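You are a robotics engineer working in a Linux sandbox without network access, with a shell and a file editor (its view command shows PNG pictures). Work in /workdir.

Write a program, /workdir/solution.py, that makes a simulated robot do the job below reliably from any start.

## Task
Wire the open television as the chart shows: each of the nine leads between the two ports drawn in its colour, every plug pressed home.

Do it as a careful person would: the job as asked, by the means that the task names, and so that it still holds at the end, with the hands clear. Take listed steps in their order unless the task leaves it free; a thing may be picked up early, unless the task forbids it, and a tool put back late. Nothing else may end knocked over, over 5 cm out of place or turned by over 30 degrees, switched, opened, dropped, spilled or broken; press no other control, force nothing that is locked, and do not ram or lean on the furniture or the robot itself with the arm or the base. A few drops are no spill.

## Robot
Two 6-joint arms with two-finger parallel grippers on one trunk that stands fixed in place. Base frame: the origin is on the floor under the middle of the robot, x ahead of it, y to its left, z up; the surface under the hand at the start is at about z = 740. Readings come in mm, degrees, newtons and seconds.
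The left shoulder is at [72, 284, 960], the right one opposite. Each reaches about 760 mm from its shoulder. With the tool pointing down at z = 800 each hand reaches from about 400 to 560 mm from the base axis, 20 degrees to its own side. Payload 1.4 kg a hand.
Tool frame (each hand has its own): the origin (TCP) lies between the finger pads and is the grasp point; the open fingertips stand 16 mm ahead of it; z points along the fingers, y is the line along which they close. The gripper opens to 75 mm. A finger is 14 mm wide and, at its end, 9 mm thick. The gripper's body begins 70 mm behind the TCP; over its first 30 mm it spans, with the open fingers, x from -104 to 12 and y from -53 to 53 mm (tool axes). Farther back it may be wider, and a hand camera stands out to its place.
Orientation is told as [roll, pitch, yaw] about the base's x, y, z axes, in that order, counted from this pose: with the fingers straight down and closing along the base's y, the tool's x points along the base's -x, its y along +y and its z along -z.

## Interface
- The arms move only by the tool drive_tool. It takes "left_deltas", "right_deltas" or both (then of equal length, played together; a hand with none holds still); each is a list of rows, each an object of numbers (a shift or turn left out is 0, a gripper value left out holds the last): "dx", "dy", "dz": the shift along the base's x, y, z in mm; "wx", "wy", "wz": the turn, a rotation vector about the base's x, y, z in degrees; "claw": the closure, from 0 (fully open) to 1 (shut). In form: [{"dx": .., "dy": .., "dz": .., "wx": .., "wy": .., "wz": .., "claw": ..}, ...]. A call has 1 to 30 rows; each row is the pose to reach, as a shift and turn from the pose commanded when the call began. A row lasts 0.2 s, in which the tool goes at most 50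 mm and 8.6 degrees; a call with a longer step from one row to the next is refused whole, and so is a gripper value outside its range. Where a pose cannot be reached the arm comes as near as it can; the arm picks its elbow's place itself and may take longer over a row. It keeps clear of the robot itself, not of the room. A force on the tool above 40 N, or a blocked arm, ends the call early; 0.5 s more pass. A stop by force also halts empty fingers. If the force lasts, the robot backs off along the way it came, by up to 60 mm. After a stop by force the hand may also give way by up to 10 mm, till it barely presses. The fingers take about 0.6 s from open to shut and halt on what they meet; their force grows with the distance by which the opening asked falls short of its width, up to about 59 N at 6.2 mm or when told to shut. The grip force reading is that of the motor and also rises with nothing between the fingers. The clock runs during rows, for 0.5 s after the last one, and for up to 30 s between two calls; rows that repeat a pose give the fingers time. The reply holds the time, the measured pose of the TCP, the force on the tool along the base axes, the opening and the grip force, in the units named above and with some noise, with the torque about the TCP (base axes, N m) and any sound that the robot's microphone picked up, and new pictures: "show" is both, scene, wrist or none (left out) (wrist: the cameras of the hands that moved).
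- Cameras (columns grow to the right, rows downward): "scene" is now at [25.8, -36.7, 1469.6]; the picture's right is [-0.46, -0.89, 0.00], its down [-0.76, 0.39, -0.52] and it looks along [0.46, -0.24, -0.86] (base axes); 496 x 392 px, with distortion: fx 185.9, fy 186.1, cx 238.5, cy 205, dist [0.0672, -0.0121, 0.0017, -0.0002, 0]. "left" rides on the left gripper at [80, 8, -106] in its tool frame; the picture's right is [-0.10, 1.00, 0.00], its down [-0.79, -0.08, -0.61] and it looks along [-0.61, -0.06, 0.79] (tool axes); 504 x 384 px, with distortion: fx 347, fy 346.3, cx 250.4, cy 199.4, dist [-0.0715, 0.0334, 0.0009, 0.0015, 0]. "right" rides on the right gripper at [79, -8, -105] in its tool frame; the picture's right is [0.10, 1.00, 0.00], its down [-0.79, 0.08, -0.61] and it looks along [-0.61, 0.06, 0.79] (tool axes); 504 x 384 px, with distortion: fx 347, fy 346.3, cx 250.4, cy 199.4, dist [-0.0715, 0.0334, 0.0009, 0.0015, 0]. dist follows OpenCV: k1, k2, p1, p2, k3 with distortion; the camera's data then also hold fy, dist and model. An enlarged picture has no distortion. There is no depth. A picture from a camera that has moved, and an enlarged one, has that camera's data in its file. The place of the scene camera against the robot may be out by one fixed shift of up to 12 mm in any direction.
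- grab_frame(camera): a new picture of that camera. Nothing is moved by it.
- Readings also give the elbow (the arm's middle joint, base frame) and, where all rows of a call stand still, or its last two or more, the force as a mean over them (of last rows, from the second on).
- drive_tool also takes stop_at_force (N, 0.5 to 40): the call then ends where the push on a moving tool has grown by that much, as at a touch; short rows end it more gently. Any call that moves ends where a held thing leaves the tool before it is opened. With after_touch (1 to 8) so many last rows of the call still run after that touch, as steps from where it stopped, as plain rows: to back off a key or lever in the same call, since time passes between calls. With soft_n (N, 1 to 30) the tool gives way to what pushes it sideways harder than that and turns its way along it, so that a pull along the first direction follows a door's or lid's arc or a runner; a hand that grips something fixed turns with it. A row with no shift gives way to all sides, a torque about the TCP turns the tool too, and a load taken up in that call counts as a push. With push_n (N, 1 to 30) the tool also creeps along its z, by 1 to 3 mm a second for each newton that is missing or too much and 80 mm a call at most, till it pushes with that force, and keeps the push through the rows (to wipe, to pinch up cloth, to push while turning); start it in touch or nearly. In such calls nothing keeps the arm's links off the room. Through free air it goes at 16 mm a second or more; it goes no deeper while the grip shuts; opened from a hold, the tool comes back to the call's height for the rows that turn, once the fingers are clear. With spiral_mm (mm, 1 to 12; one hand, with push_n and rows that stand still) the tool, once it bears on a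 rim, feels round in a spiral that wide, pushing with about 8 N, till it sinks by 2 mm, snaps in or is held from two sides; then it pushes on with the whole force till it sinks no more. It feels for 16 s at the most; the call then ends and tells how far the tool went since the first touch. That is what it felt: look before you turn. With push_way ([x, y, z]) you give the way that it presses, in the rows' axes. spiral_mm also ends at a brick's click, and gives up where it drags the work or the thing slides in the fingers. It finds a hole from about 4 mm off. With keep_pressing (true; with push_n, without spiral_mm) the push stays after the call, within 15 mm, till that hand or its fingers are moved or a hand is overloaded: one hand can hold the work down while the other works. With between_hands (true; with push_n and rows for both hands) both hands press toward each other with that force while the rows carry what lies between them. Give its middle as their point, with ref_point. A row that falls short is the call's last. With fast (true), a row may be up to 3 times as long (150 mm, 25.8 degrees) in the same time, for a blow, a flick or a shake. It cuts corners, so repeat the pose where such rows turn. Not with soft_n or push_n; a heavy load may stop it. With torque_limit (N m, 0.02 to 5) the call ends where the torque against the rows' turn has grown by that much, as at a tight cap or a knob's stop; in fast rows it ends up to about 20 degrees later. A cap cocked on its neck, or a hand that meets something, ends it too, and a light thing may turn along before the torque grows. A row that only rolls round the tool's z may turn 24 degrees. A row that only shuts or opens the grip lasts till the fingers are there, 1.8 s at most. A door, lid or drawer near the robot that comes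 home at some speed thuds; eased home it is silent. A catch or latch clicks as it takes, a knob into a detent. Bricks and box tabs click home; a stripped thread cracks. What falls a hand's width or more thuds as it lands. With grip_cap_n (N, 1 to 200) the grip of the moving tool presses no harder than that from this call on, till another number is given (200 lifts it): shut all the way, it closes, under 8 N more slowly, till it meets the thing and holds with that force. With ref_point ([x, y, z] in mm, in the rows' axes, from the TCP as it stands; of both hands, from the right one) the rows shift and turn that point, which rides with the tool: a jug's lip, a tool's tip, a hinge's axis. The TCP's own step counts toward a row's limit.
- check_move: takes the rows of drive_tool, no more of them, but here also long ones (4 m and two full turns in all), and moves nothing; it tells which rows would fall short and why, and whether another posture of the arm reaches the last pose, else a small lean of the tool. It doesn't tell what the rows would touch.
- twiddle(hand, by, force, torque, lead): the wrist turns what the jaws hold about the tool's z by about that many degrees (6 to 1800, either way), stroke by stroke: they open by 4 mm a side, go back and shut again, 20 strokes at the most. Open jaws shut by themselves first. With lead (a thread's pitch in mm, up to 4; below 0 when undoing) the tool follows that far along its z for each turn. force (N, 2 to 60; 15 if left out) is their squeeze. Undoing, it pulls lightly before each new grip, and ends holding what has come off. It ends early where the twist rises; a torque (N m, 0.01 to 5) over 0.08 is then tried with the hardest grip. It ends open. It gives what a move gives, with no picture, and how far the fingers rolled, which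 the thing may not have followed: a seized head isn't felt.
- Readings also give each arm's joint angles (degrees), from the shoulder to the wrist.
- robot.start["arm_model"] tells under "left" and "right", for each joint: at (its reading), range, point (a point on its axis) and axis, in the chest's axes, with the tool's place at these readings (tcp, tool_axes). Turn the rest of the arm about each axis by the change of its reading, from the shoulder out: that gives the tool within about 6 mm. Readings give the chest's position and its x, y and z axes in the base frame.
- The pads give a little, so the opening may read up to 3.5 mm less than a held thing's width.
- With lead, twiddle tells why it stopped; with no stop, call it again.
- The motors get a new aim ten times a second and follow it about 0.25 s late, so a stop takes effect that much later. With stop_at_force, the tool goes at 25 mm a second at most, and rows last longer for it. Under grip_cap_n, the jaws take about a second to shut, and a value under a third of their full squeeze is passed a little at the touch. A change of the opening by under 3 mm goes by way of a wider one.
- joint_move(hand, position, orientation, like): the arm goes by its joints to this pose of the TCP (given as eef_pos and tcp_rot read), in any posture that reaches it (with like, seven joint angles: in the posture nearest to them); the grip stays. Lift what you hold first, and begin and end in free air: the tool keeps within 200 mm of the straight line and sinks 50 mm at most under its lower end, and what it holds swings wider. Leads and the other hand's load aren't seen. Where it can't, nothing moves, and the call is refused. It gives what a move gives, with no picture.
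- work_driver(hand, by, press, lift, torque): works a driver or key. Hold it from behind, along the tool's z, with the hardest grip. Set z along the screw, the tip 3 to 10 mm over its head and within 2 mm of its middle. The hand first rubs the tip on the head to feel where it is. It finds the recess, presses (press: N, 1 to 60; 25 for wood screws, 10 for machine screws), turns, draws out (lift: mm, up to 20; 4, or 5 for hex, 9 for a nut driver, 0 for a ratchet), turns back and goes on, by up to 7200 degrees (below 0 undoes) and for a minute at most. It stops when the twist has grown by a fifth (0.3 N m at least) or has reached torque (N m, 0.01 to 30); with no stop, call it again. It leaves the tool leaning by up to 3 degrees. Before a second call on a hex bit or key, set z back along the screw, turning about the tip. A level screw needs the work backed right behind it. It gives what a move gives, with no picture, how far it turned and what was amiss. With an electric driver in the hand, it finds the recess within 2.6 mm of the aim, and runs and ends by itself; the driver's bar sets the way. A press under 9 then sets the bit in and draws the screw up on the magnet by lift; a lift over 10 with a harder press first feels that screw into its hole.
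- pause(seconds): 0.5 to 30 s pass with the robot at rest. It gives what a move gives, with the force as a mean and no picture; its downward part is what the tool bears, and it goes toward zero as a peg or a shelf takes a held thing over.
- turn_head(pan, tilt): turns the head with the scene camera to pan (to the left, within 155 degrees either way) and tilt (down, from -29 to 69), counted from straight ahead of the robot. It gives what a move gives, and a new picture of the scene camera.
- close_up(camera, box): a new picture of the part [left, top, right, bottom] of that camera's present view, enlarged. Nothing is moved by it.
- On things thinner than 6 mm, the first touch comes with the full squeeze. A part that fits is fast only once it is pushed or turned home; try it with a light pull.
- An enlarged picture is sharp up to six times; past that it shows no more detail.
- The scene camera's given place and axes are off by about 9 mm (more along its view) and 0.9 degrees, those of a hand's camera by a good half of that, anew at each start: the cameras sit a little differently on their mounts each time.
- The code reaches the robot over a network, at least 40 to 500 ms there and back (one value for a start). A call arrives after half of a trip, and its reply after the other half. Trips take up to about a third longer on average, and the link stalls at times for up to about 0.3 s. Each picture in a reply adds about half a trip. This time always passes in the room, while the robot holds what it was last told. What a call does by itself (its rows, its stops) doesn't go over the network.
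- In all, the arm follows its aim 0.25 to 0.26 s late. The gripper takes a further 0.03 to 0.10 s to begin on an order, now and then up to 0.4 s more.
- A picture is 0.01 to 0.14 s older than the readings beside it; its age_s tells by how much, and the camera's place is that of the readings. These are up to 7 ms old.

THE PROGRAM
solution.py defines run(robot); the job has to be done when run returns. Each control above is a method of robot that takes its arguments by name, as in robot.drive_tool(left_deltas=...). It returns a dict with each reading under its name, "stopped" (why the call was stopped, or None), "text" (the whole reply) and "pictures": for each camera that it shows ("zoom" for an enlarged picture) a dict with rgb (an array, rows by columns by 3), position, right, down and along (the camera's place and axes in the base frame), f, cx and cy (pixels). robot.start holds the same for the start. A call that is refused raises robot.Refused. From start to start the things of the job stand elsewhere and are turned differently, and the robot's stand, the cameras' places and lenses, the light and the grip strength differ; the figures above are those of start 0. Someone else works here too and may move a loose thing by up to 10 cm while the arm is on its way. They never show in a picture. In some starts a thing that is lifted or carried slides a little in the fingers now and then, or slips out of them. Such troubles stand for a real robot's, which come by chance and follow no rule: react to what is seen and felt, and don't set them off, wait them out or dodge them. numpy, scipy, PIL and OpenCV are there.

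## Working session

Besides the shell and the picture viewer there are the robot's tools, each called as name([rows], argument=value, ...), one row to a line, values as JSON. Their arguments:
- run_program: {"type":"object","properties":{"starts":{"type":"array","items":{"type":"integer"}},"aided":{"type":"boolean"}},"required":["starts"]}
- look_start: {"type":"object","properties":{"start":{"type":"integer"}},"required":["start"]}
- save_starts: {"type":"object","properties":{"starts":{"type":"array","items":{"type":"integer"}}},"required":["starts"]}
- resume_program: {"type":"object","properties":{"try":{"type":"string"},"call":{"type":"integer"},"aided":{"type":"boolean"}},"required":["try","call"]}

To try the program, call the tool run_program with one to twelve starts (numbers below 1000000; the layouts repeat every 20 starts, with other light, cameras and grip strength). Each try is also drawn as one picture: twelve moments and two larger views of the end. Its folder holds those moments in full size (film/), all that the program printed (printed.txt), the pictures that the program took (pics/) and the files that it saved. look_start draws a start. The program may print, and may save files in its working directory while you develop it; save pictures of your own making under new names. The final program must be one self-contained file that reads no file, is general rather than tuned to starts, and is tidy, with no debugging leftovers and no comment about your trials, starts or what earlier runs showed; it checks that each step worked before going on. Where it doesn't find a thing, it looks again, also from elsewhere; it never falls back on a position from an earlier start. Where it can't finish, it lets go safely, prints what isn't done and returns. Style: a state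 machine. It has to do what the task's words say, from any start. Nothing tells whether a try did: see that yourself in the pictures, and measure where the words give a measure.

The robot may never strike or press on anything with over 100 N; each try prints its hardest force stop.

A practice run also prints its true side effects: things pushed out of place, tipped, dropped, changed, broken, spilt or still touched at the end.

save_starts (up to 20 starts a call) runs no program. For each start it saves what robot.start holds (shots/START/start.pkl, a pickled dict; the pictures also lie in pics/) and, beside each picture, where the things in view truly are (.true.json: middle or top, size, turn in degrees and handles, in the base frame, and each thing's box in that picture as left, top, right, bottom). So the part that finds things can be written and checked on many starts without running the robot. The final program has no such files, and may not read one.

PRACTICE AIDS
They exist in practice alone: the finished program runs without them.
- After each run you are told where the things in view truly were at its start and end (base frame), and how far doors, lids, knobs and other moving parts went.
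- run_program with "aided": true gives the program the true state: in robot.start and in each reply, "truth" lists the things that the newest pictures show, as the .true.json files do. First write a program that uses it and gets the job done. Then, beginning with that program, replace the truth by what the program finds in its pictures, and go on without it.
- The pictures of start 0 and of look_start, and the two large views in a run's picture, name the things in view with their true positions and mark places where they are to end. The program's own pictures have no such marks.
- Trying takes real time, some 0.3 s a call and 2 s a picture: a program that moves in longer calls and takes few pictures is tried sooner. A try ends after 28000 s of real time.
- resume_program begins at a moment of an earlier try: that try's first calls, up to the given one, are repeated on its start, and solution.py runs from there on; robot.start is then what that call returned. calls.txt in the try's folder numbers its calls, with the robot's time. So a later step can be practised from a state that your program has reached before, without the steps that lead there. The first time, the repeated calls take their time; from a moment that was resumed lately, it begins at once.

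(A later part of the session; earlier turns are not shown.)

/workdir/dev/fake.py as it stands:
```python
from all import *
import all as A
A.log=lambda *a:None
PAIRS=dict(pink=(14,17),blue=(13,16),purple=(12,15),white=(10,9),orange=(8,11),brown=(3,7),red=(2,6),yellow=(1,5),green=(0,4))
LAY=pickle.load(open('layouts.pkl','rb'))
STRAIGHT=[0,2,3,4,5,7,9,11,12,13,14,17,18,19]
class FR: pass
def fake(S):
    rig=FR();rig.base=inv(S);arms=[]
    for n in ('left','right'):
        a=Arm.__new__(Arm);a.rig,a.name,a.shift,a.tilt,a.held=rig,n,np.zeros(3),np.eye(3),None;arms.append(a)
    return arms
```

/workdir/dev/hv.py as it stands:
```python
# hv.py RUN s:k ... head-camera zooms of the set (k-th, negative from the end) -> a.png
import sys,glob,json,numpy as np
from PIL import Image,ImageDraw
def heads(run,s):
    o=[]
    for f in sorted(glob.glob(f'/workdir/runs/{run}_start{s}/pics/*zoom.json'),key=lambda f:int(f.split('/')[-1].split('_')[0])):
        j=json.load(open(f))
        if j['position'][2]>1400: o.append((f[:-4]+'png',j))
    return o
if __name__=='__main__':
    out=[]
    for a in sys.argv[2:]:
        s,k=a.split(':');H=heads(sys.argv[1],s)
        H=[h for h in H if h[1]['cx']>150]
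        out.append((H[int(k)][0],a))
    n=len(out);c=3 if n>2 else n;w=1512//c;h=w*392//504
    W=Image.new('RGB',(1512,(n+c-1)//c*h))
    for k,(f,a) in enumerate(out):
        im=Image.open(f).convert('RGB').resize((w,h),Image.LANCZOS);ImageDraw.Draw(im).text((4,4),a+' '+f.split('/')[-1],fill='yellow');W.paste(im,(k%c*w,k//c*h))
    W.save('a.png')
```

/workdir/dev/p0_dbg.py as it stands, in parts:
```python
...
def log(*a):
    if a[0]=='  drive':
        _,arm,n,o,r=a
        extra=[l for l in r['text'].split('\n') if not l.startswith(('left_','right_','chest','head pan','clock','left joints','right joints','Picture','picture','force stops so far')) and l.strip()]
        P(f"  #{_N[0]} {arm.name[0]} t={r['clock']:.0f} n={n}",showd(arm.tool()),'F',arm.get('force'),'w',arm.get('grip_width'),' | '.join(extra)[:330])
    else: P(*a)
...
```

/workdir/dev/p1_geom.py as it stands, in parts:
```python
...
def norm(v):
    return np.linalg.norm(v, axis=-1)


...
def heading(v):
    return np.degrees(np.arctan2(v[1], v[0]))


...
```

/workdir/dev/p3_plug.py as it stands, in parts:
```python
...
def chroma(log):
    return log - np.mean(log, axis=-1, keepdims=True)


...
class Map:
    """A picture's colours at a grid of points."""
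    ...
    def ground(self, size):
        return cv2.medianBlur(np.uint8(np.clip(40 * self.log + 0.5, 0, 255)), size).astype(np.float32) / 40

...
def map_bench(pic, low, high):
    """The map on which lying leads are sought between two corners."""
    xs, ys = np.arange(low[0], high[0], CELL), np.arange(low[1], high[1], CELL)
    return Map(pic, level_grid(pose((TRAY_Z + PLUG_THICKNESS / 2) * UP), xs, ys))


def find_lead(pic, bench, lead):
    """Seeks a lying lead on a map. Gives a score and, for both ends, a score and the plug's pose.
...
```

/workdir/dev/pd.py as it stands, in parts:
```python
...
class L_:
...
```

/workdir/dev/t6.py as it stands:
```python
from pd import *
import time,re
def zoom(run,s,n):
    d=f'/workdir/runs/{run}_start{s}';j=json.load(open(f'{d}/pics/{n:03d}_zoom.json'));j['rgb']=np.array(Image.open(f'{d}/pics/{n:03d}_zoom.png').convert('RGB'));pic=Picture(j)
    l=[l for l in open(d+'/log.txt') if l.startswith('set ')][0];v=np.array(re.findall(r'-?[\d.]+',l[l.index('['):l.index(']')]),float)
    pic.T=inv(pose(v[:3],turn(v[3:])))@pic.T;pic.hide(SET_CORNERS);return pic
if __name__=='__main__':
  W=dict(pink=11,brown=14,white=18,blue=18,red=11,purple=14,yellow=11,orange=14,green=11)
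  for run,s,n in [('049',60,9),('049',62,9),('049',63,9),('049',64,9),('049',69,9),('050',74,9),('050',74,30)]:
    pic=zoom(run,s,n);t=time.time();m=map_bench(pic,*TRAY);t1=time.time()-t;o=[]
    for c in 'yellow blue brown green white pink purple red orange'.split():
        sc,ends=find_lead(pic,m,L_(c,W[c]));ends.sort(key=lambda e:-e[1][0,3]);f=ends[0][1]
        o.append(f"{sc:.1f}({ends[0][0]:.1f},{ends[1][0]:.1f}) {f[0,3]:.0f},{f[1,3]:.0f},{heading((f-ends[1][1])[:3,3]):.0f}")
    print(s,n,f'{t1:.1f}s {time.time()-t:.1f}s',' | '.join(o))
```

View /workdir/dev/a.png

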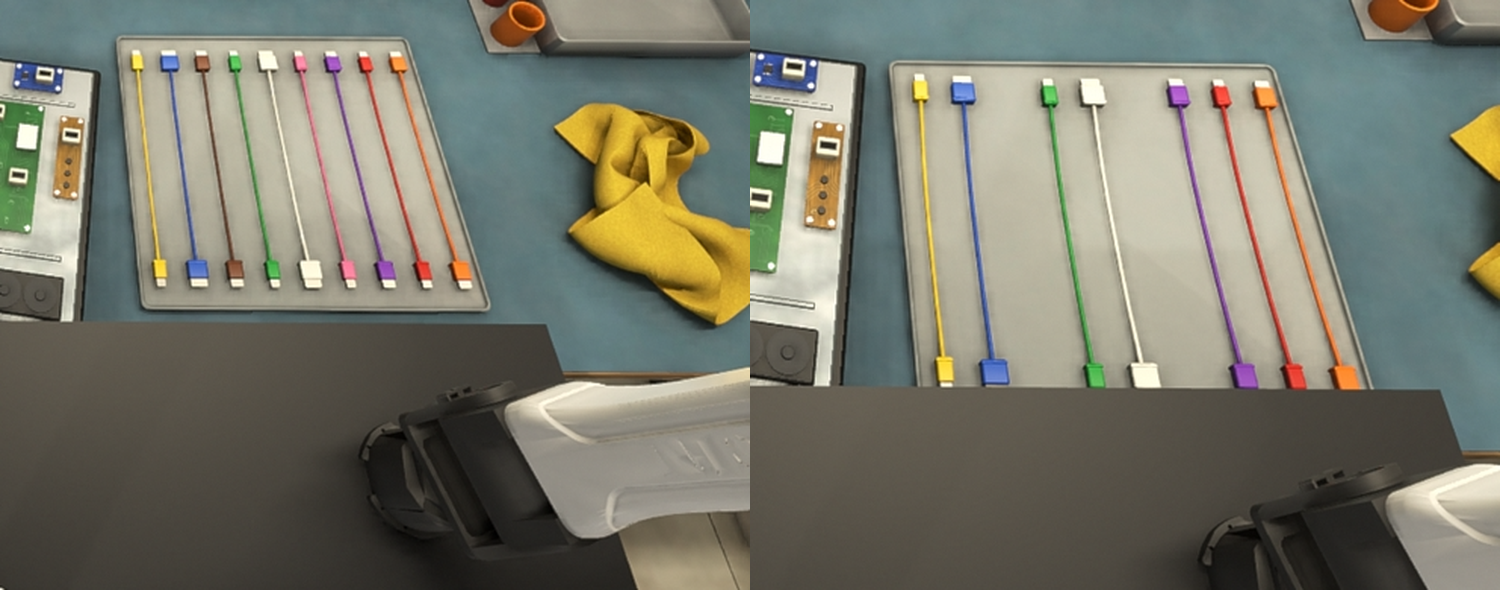

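```bash
cd /workdir/dev; mkdir -p old6; cp p[0-8]_*.py old6/; cat > t7.py <<'E'
from t6 import *
from hv import heads
from multiprocessing import Pool
import sys
def like2(self,colour,_l=Map.like):
    if colour!='white' or not MODE[0]: return _l(self,colour)
    g=cv2.dilate(self.ground(MODE[0]).mean(-1),np.ones((MODE[1],MODE[1]),np.uint8))
    like=np.clip((self.log.mean(-1)-g)/MODE[2]-0.3,0,1)*np.clip(2-norm(chroma(self.log))/0.15,0,1)
    return np.float32(like*self.seen)
Map.like=like2
MODE=[0]
def one(a):
    run,s=a;H=[h for h in heads(run,s) if h[1]['cx']<150 and abs(h[1]['along'][1])<.05];o=[]
    for h in (H[1:2]+H[3:4]):
        n=int(h[0].split('/')[-1].split('_')[0]);pic=zoom(run,s,n);m=map_bench(pic,np.array([-130,-520]),np.array([300,-90]));r=[]
        for mode in ([0],[27,19,.16],[31,21,.12]):
            MODE[:]=mode;sc,ends=find_lead(pic,m,L_('white',18));ends.sort(key=lambda e:-e[1][0,3]);f=ends[0][1]
            r.append(f"{sc:.2f}({ends[0][0]:.1f}) {f[0,3]:.0f},{f[1,3]:.0f},{heading((f-ends[1][1])[:3,3]):.0f}")
        o.append(' / '.join(r))
    return f'{s} '+' || '.join(o)
if __name__=='__main__':
    A=[('052',s) for s in (60,63,64,65,67,69,71,73,77,78,79)]+[('051',d.split('start')[-1]) for d in glob.glob('/workdir/runs/051_start*')]+[('050',d.split('start')[-1]) for d in glob.glob('/workdir/runs/050_start*')]
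    with Pool(4) as p: print('\n'.join(p.map(one,A)))
E
nproc; OMP_NUM_THREADS=1 python t7.py
```

```text
2
60 1.96(1.1) 250,-288,-1 / 1.77(1.0) 250,-293,-2 / 2.05(1.1) 250,-288,-1 || 1.91(1.0) 219,-288,-1 / 1.91(1.0) 219,-288,-1 / 2.02(1.1) 219,-288,-1
63 1.92(1.0) 260,-328,5 / 1.86(1.1) 260,-328,5 / 2.07(1.2) 260,-328,5 || 2.07(1.1) 216,-331,5 / 1.84(1.1) 216,-331,5 / 2.02(1.2) 216,-330,5
64 1.83(1.1) 241,-328,-4 / 1.57(1.1) 240,-328,-4 / 1.81(1.1) 240,-328,-4 || 1.71(1.1) 196,-329,-0 / 1.95(1.1) 195,-328,-4 / 2.01(1.1) 195,-328,-4
65 1.87(0.9) 189,-353,-10 / 1.91(1.0) 186,-352,-10 / 2.03(1.1) 189,-353,-10 || 1.95(1.0) 163,-347,-10 / 1.96(1.0) 165,-347,-10 / 2.02(1.1) 165,-347,-10
67 1.92(1.0) 168,-329,-10 / 1.92(1.1) 166,-329,-9 / 2.04(1.1) 165,-329,-9 || 1.58(1.1) 112,-342,-10 / 1.99(1.0) 130,-328,-10 / 2.04(1.1) 130,-328,-10
69 1.88(1.0) 249,-301,-2 / 1.78(1.0) 248,-294,-1 / 1.93(1.1) 248,-295,-1 || 1.72(1.1) 204,-294,0 / 1.65(1.0) 204,-299,-2 / 1.75(1.1) 205,-299,-2
71 1.71(0.9) 204,-332,-6 / 1.59(0.9) 201,-331,-6 / 1.90(1.0) 202,-331,-6 || 1.62(1.0) 141,-340,-10 / 1.72(0.9) 157,-328,-7 / 1.96(1.0) 159,-328,-6
73 1.45(0.9) 300,-283,8 / 1.21(0.8) 298,-283,9 / 1.50(0.9) 301,-283,9 || 1.37(0.9) 264,-291,12 / 1.18(0.9) 246,-284,10 / 1.84(1.0) 262,-298,6
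77 1.59(0.9) 186,-322,-3 / 1.51(1.0) 180,-320,-3 / 1.84(1.1) 181,-320,-3 || 1.70(1.0) 145,-322,1 / 1.36(0.0) 145,-309,-0 / 1.82(1.0) 145,-322,-3
78 1.78(1.1) 168,-335,-4 / 1.99(1.1) 169,-335,-7 / 2.05(1.2) 168,-335,-7 || 1.35(1.1) 153,-334,-10 / 1.47(1.0) 151,-334,-7 / 1.54(1.1) 153,-334,-7
79 1.53(0.0) 217,-300,-0 / 1.14(0.9) 203,-294,1 / 1.79(1.0) 217,-311,-3 || 1.67(0.9) 184,-301,3 / 1.71(0.9) 181,-307,-2 / 1.99(1.1) 183,-300,-0
74 1.90(1.0) 195,-334,0 / 1.83(1.0) 192,-334,0 / 2.00(1.1) 194,-334,0 || 1.97(1.1) 171,-336,-0 / 1.93(1.0) 170,-336,-0 / 2.05(1.1) 171,-336,-0
62 1.60(0.8) 177,-359,-8 / 1.22(0.9) 162,-345,-5 / 1.87(1.0) 172,-359,-8 || 1.85(1.0) 135,-352,-8 / 1.78(1.0) 135,-352,-8 / 1.98(1.1) 135,-352,-8
74 1.88(0.9) 195,-334,0 / 1.80(1.0) 192,-334,0 / 1.98(1.0) 194,-334,0 || 1.61(0.9) 131,-249,89 / 1.31(0.8) 286,-141,85 / 1.53(1.1) 142,-337,0
```

```bash
cd /workdir/dev; sed -i 's/for mode in (\[0\],\[27,19,.16\],\[31,21,.12\])/for mode in ([31,21,.09],[35,23,.11])/; s/np.array(\[300,-90\])/np.array([340,-90])/; s/Pool(4)/Pool(2)/' t7.py; OMP_NUM_THREADS=1 python t7.py
```

```text
60 2.11(1.2) 252,-288,-1 / 2.10(1.2) 252,-288,-1 || 2.09(1.1) 219,-288,-1 / 2.05(1.1) 219,-288,-1
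63 2.14(1.2) 260,-328,5 / 2.12(1.2) 260,-328,5 || 2.09(1.2) 216,-330,5 / 2.04(1.2) 216,-330,5
64 1.99(1.2) 240,-328,-4 / 1.81(1.1) 240,-328,-4 || 2.04(1.2) 195,-328,-4 / 2.01(1.1) 195,-328,-4
65 2.07(1.1) 189,-353,-10 / 2.05(1.1) 189,-353,-10 || 2.05(1.1) 163,-347,-10 / 2.03(1.1) 163,-347,-10
67 2.08(1.1) 165,-329,-9 / 2.05(1.1) 165,-329,-9 || 2.08(1.1) 130,-328,-10 / 2.05(1.1) 130,-328,-10
69 2.01(1.1) 247,-299,-2 / 1.98(1.1) 246,-299,-2 || 1.78(1.1) 205,-299,-2 / 1.76(1.1) 205,-299,-2
71 2.05(1.1) 202,-332,-7 / 1.95(1.0) 202,-331,-6 || 2.03(1.1) 159,-328,-6 / 2.00(1.1) 159,-328,-6
73 1.84(1.1) 300,-290,7 / 1.67(1.0) 298,-290,7 || 2.00(1.1) 262,-296,6 / 1.92(1.0) 262,-298,6
77 2.01(1.1) 181,-320,-3 / 1.94(1.1) 181,-320,-3 || 1.96(1.0) 146,-314,-1 / 1.85(1.0) 145,-322,-3
78 2.05(1.2) 168,-335,-7 / 2.06(1.2) 168,-335,-7 || 1.56(1.2) 153,-334,-7 / 1.55(1.1) 153,-334,-7
79 1.96(1.1) 218,-306,-1 / 1.87(1.0) 218,-306,-1 || 2.03(1.1) 186,-301,-1 / 2.04(1.1) 184,-301,-1
74 2.06(1.1) 194,-334,0 / 2.02(1.1) 194,-334,0 || 2.13(1.2) 171,-336,-0 / 2.08(1.1) 171,-336,-0
62 1.98(1.0) 172,-359,-8 / 1.92(1.0) 172,-359,-8 || 2.01(1.1) 135,-352,-8 / 1.99(1.1) 135,-352,-8
74 2.00(1.1) 192,-340,-1 / 1.99(1.0) 194,-334,0 || 1.63(1.1) 144,-337,0 / 1.57(1.1) 142,-337,0
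```

```bash
cd /workdir/dev; diff -q old6/p3_plug.py p3_plug.py; cat st.py | head -30; grep -ho "whi[0-9]*\*\?=[0-9.]*" /workdir/runs/052_start*/log.txt | sort | uniq -c | tr -s ' \n' ' '
```

```text
import sys,re
from pd import *
run=sys.argv[1];it=[];rows=[]
for d in sorted(glob.glob(f'/workdir/runs/{run}_start*')):
    s=d.split('start')[-1];seen=set();buf=[];st=None
    for l in list(open(d+'/log.txt'))+['STATE x x 0']:
        if l.startswith('STATE'):
            if st=='take' and col not in seen:
                seen.add(col);ks=[int(b.split()[1]) for b in buf if b.startswith('close')];fail=any(b.startswith('SETBACK') for b in buf)
                if ks:
                    rs=[pickle.load(open(d+f'/k{k:04d}close.pkl','rb')) for k in ks];r=rs[0] if fail else rs[-1];P=r['P'];e=Rotation.from_matrix(rz(90)@P[:3,:3]@DOWN).as_euler('zyx',degrees=True)
                    if not fail: rows.append([*P[:2,3],*e,*[x['share'] for x in rs]])
                    else:
                        print(s,col,P[:3,3].round(0),e.round(0),[round(x['share'],2) for x in rs],[b for b in buf if b.startswith('SETBACK')][0][13:60],r['truth'] and r['truth'][2])
                        for r in (rs[0],rs[-1]): r['dir']=d;it.append((wire(pic_of(r),r['P'],r['w']),f"{s} {r['n']} {col} {r['share']:.2f}"))
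            _,st,col,t=l.split();buf=[]
        else: buf.append(l.strip())
rows=np.array(rows);print(len(rows),'x y twist tilt roll shares');print(np.percentile(rows,[0,5,25,50,75,95,100],axis=0))
if it: sheet(it[:30],6,0.52)
 1 whi10*=0.84 1 whi10*=0.87 1 whi10*=0.96 3 whi10*=0.97 1 whi10*=0.98 1 whi10*=0.99 30 whi10*=1.00 1 whi10=0.19 2 whi10=0.20 4 whi10=0.22 1 whi10=0.23 3 whi10=0.24 4 whi10=0.25 3 whi10=0.27 2 whi10=0.28 1 whi10=0.29 3 whi10=0.30 2 whi10=0.31 2 whi10=0.32 6 whi10=0.33 1 whi10=0.34 8 whi10=0.41 2 whi9*=0.91 2 whi9*=0.94 3 whi9*=0.98 1 whi9*=0.99 30 whi9*=1.00 1 whi9=0.46 4 whi9=0.47 4 whi9=0.48 3 whi9=0.50 5 whi9=0.51 10 whi9=0.52 5 whi9=0.53 8 whi9=0.55 3 whi9=0.61 
```

```bash
cd /workdir/runs; grep -H "left the tool" 04[3-9]*/log.txt 05*/log.txt | grep -v SETBACK | sed -E 's/\[ +/[/g' | tr -s ' ' | cut -c1-130; ls 052_start63 | grep -v pkl; cat 052_start63/printed.txt | head
```

```text
046_start42/log.txt: #888 l t=2008 n=12 [178.2 3.4 36.6 0.3 -10.7 2.6] F [-3.7 3. -1.1] w 12.8 stops so far: 1 | stopped in row 4 
046_start42/log.txt: #1073 l t=2441 n=13 [128.3 127.1 179.4 -3.6 -17.4 -36. ] F [-4. 1.8 -2.5] w 27.6 heard: thud | stops so far: 
046_start42/log.txt: #1183 l t=2707 n=12 [11.2 7.8 38.5 1.7 -12.9 2.2] F [1.4 -1.4 0. ] w 9.6 stops so far: 2, the hardest at 827 
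046_start44/log.txt: #954 r t=2032 n=1 [102.6 -135. 80.7 50. 49.4 -79.7] F [0.2 -0.6 -0.3] w 0.2 stops so far: 1 | stopped in row 
046_start45/log.txt: #1269 l t=2508 n=12 [1.7 89.1 36.8 2. -13.5 2.4] F [1.2 -1.5 0.5] w 9.8 stops so far: 2, the hardest at 40 N 
046_start58/log.txt: #961 l t=2338 n=12 [12.5 7.7 38.2 0.6 2.3 2.1] F [2.5 -2. -1.5] w 9.6 stops so far: 1, the hardest at 40 N | 
046_start58/log.txt: #1018 l t=2476 n=12 [85.1 130.1 271.7 -6.5 -11.4 -37.1] F [-2.4 0.3 -2.2] w 26.3 stops so far: 1, the hardest
052_start63/log.txt: #703 r t=1482 n=11 [172.9 -126.7 250. 53.2 55.6 -76.7] F [0.3 0.2 0.3] w 0.0 heard: thud | stopped in row 11 
calls.txt
film
film.png
log.txt
pics
printed.txt
solution.py
time cap
```

```bash
cd /workdir/runs; f(){ awk -v a=$2 -v b=$3 '/^  #/{n=substr($1,2)+0} n>=a&&n<=b' /workdir/runs/$1/log.txt | sed -E 's/([0-9]\.[0-9]{2})[0-9]+/\1/g; s/\[ +/[/g; s/ +\]/]/g' | tr -s ' ' | cut -c1-${4:-150}; }; f 046_start42 884 890 260; echo; f 046_start42 1181 1184 300; echo; f 046_start45 1266 1270 260; echo; f 046_start58 958 962 260;  f 046_start58 1016 1019 260
```

```text
 #884 l t=2002 n=19 [142.3 -26. 59.3 -2.6 -6.9 -3.8] F [0.4 -5.9 0.3] w 12.8 stops so far: 1
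 #884 r t=2002 n=19 [171.3 -116.7 87.9 55.3 53.6 -78.1] F [5.6 2.4 -0.2] w 9.7 stops so far: 1
STATE insert purple 2001.6
 #886 l t=2005 n=11 [142.8 -23.7 48.8 -2.2 -6.7 -3.8] F [-5.8 -0.9 -0.6] w 12.8 stops so far: 1
sight left 20 [1.4 -2.5 0.8 0.5 0.5 0.6] 0.82
 #888 l t=2008 n=12 [178.2 3.4 36.6 0.3 -10.7 2.6] F [-3.7 3. -1.1] w 12.8 stops so far: 1 | stopped in row 4 (right hand): the held thing left the tool; the commanded pose is now the measured one
SETBACK insert a move was stopped (stopped in row 4 (right hand): the held thing left the tool; the commanded pose is now the measured one)
STATE recover purple 2007.7
 #890 r t=2010 n=1 [170. -116.6 86.4 54.7 53.1 -77.9] F [-1.1 0.3 0.2] w 30.1 stops so far: 1

 #1181 l t=2704 n=11 [-22.2 -16.4 49.8 -2.8 -8. -4.8] F [-3. -2.7 -1.4] w 9.7 stops so far: 2, the hardest at 827 N
sight left 20 [0.7 -0.7 1.6 0.8 0.4 0.3] 0.91
 #1183 l t=2707 n=12 [11.2 7.8 38.5 1.7 -12.9 2.2] F [1.4 -1.4 0.] w 9.6 stops so far: 2, the hardest at 827 N | stopped in row 5 (right hand): the held thing left the tool; the commanded pose is now the measured one
SETBACK insert a move was stopped (stopped in row 5 (right hand): the held thing left the tool; the commanded pose is now the measured one)
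STATE recover green 2706.7

 #1267 l t=2506 n=11 [-17.1 67. 48.7 -3. -10.9 -3.5] F [-4.5 -1. 0.] w 9.8 stops so far: 2, the hardest at 40 N
sight left 20 [0.8 -2. -1.6 1.1 -0.3 0.] 0.86
 #1269 l t=2508 n=12 [1.7 89.1 36.8 2. -13.5 2.4] F [1.2 -1.5 0.5] w 9.8 stops so far: 2, the hardest at 40 N | stopped in row 6 (right hand): the held thing left the tool; the commanded pose is now the measured one
SETBACK insert a move was stopped (stopped in row 6 (right hand): the held thing left the tool; the commanded pose is now the measured one)
STATE recover yellow 2508.1

 #959 l t=2336 n=11 [-10.6 -16.3 51. -3.5 5.4 -3.9] F [-4.8 -3. 0.4] w 9.6 stops so far: 1, the hardest at 40 N
sight left 20 [-0.4 -0.7 -1.7 1.5 0.7 0.1] 0.95
 #961 l t=2338 n=12 [12.5 7.7 38.2 0.6 2.3 2.1] F [2.5 -2. -1.5] w 9.6 stops so far: 1, the hardest at 40 N | stopped in row 4 (right hand): the held thing left the tool; the commanded pose is now the measured one
SETBACK insert a move was stopped (stopped in row 4 (right hand): the held thing left the tool; the commanded pose is now the measured one)
STATE recover green 2338.2
 #1016 l t=2472 n=2 [58.6 -36.6 252.7 -15.5 -19.8 -74.2] F [-1.6 1.3 -1.3] w 26.2 stops so far: 1, the hardest at 40 N
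 #1017 l t=2474 n=4 [53.2 -20.4 295. -13.5 -18.8 -74.4] F [-1.6 3.5 -9.7] w 26.2 stops so far: 1, the hardest at 40 N
 #1018 l t=2476 n=12 [85.1 130.1 271.7 -6.5 -11.4 -37.1] F [-2.4 0.3 -2.2] w 26.3 stops so far: 1, the hardest at 40 N | stopped in row 9 (right hand): the held thing left the tool; the commanded pose is now the measured one
SETBACK resume a move was stopped (stopped in row 9 (right hand): the held thing left the tool; the commanded pose is now the measured one)
STATE recover green 2476.1
STATE choose green 2476.1
```

```bash
cd /workdir/dev; cat > q5.py <<'E'
import glob,re,sys,collections,numpy as np
np.set_printoptions(precision=2,suppress=True,linewidth=170)
D=collections.defaultdict(list)
for d in sorted(glob.glob(f'/workdir/runs/{sys.argv[1]}_start*')):
    last=None
    for l in open(d+'/log.txt'):
        b=l.strip()
        if b.startswith('STATE'):
            if last and st in('carry','hand_over') and b.split()[1]!='recover': D[st,col=='white'].append(last)
            st,col=b.split()[1:3];last=None;ins=0
        m=re.match(r'held (\d+) a (\S+) grip \[([^\]]*)\].*sh (\S+)',b)
        if m and float(m[2])>-50: last=[float(m[4]),float(m[2]),*map(float,m[3].split())]
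        if b.startswith('slot') and not ins: ins=1;D['slot',col=='white'].append(last+[float(b.split()[-1])])
for k,v in D.items(): print(k,len(v));print(np.percentile(v,[0,5,50,95,100],axis=0).T)
E
python q5.py 052; cat c1.py
```

```text
('carry', False) 60
[[  0.35   0.57   0.74   0.92   0.96]
 [-30.16 -12.36  12.93  20.58  47.91]
 [ -4.4   -2.6    0.1    1.51   5.6 ]
 [ -0.6   -0.3   -0.1    0.5    1.2 ]
 [ 10.1   10.89  12.75  13.7   14.3 ]]
('slot', False) 117
[[  0.     0.48   0.73   0.91   0.98]
 [-31.25 -10.79  15.79  27.22  44.91]
 [ -6.7   -2.32   0.     1.36   5.5 ]
 [ -2.    -0.42   0.     0.4    1.5 ]
 [ 10.    11.18  12.7   13.94  14.6 ]
 [  0.     0.47   0.94   1.     1.  ]]
('hand_over', False) 59
[[ 0.5   0.57  0.73  0.88  0.97]
 [ 0.11  5.99 23.53 30.   44.47]
 [-3.5  -1.5  -0.2   0.91  1.5 ]
 [-0.7  -0.5   0.    0.41  0.8 ]
 [10.8  11.49 12.5  13.51 14.3 ]]
('carry', True) 10
[[ 0.54  0.55  0.62  0.77  0.82]
 [ 0.67  2.53 18.05 25.64 30.28]
 [-2.1  -1.33  0.1   1.55  1.6 ]
 [-1.1  -1.01 -0.3   0.11  0.2 ]
 [11.3  11.35 11.9  14.93 15.7 ]]
('slot', True) 23
[[ 0.23  0.32  0.66  0.78  0.78]
 [ 7.82 14.73 23.86 33.57 36.53]
 [-2.4  -2.02  0.1   1.59  2.8 ]
 [-2.   -0.77  0.    0.39  1.2 ]
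 [10.4  10.44 12.   14.53 16.1 ]
 [ 0.62  0.62  1.    1.    1.  ]]
('hand_over', True) 13
[[ 0.5   0.57  0.72  0.89  0.94]
 [ 6.27 10.07 24.08 33.08 34.41]
 [-1.4  -1.16 -0.1   1.64  2.6 ]
 [-1.7  -1.58  0.    1.44  1.5 ]
 [10.6  11.14 12.3  14.   15.8 ]]
from fake import *
import time
# offline: reach along way_up after the pull, arch, carry
order=['pink','brown','white','blue','red','purple','yellow','orange','green']
tray=['yellow','blue','brown','green','white','pink','purple','red','orange']
class A2(Arm):
    def tool(s): return s.T
for s in STRAIGHT:
    S,Y=LAY[s];L,R=fake(S);L.__class__=R.__class__=A2;out=[]
    for c in order:
        lead=Lead(c,PAIRS[c]);Yt=inv(S)@Y;k=tray.index(c)
        tip=apply(Yt,[125-46,-35*k,0]);tip[2]=TRAY_Z+4.5;yaw=heading(Yt[:3,0]);plug=plug_pose(tip,yaw,-90);other=tip-rz(yaw)@[250,0,0]
        G=tongue_grasp(R,plug);R.T=G;R.held=inv(G)@plug
        r0=min(R.room(T) for T in [G]+way_up(R,plug,other));e0=max(abs(turn_of((T@R.held)[:3,:3]@plug[:3,:3].T)[1]) for T in way_up(R,plug,other))
        spot=spot_for(lead);r1=min(R.room(over_spot(R,spot,*st)) for st in ARCH);R.T=over_spot(R,spot,*ARCH[-1])
        a=best_angle(L,lead.sockets[0],18);L.held=held_at(a);P_=plug_pose(spot-[10,-3,0],-90,min(-15,a-17));L.T=P_@inv(L.held)
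        r2=min(L.room(L.T),L.room(backed(L.T,55)));ap=min(apart(L.as_read(T),R.as_read(R.T)) for T in (L.T,backed(L.T,55),lifted(backed(L.T,55),50)))
        L.T=lifted(L.T,35);R.T=lifted(R.T,15);t=time.time();w=ways_to(L,R,lead.sockets[0]);t=time.time()-t
        r3=min(L.room(T) for T in w[L]);r4=min(R.room(T) for T in w[R]);ap2=min(apart(L.as_read(a_),R.as_read(b_)) for a_,b_ in zip(w[L],w[R]))
        b=heading((w[R][-1]@R.held)[:3,2])
        out.append([r0,e0,r1,a,r2,ap,r3,r4,ap2,b,room_at(L,L.held,lead.sockets[0]),t])
    out=np.array(out);print(s,'min',out.min(0).round(0),'max e',out[:,1].max().round(),'a',out[:,3].astype(int),'b',out[:,9].round().astype(int))
```

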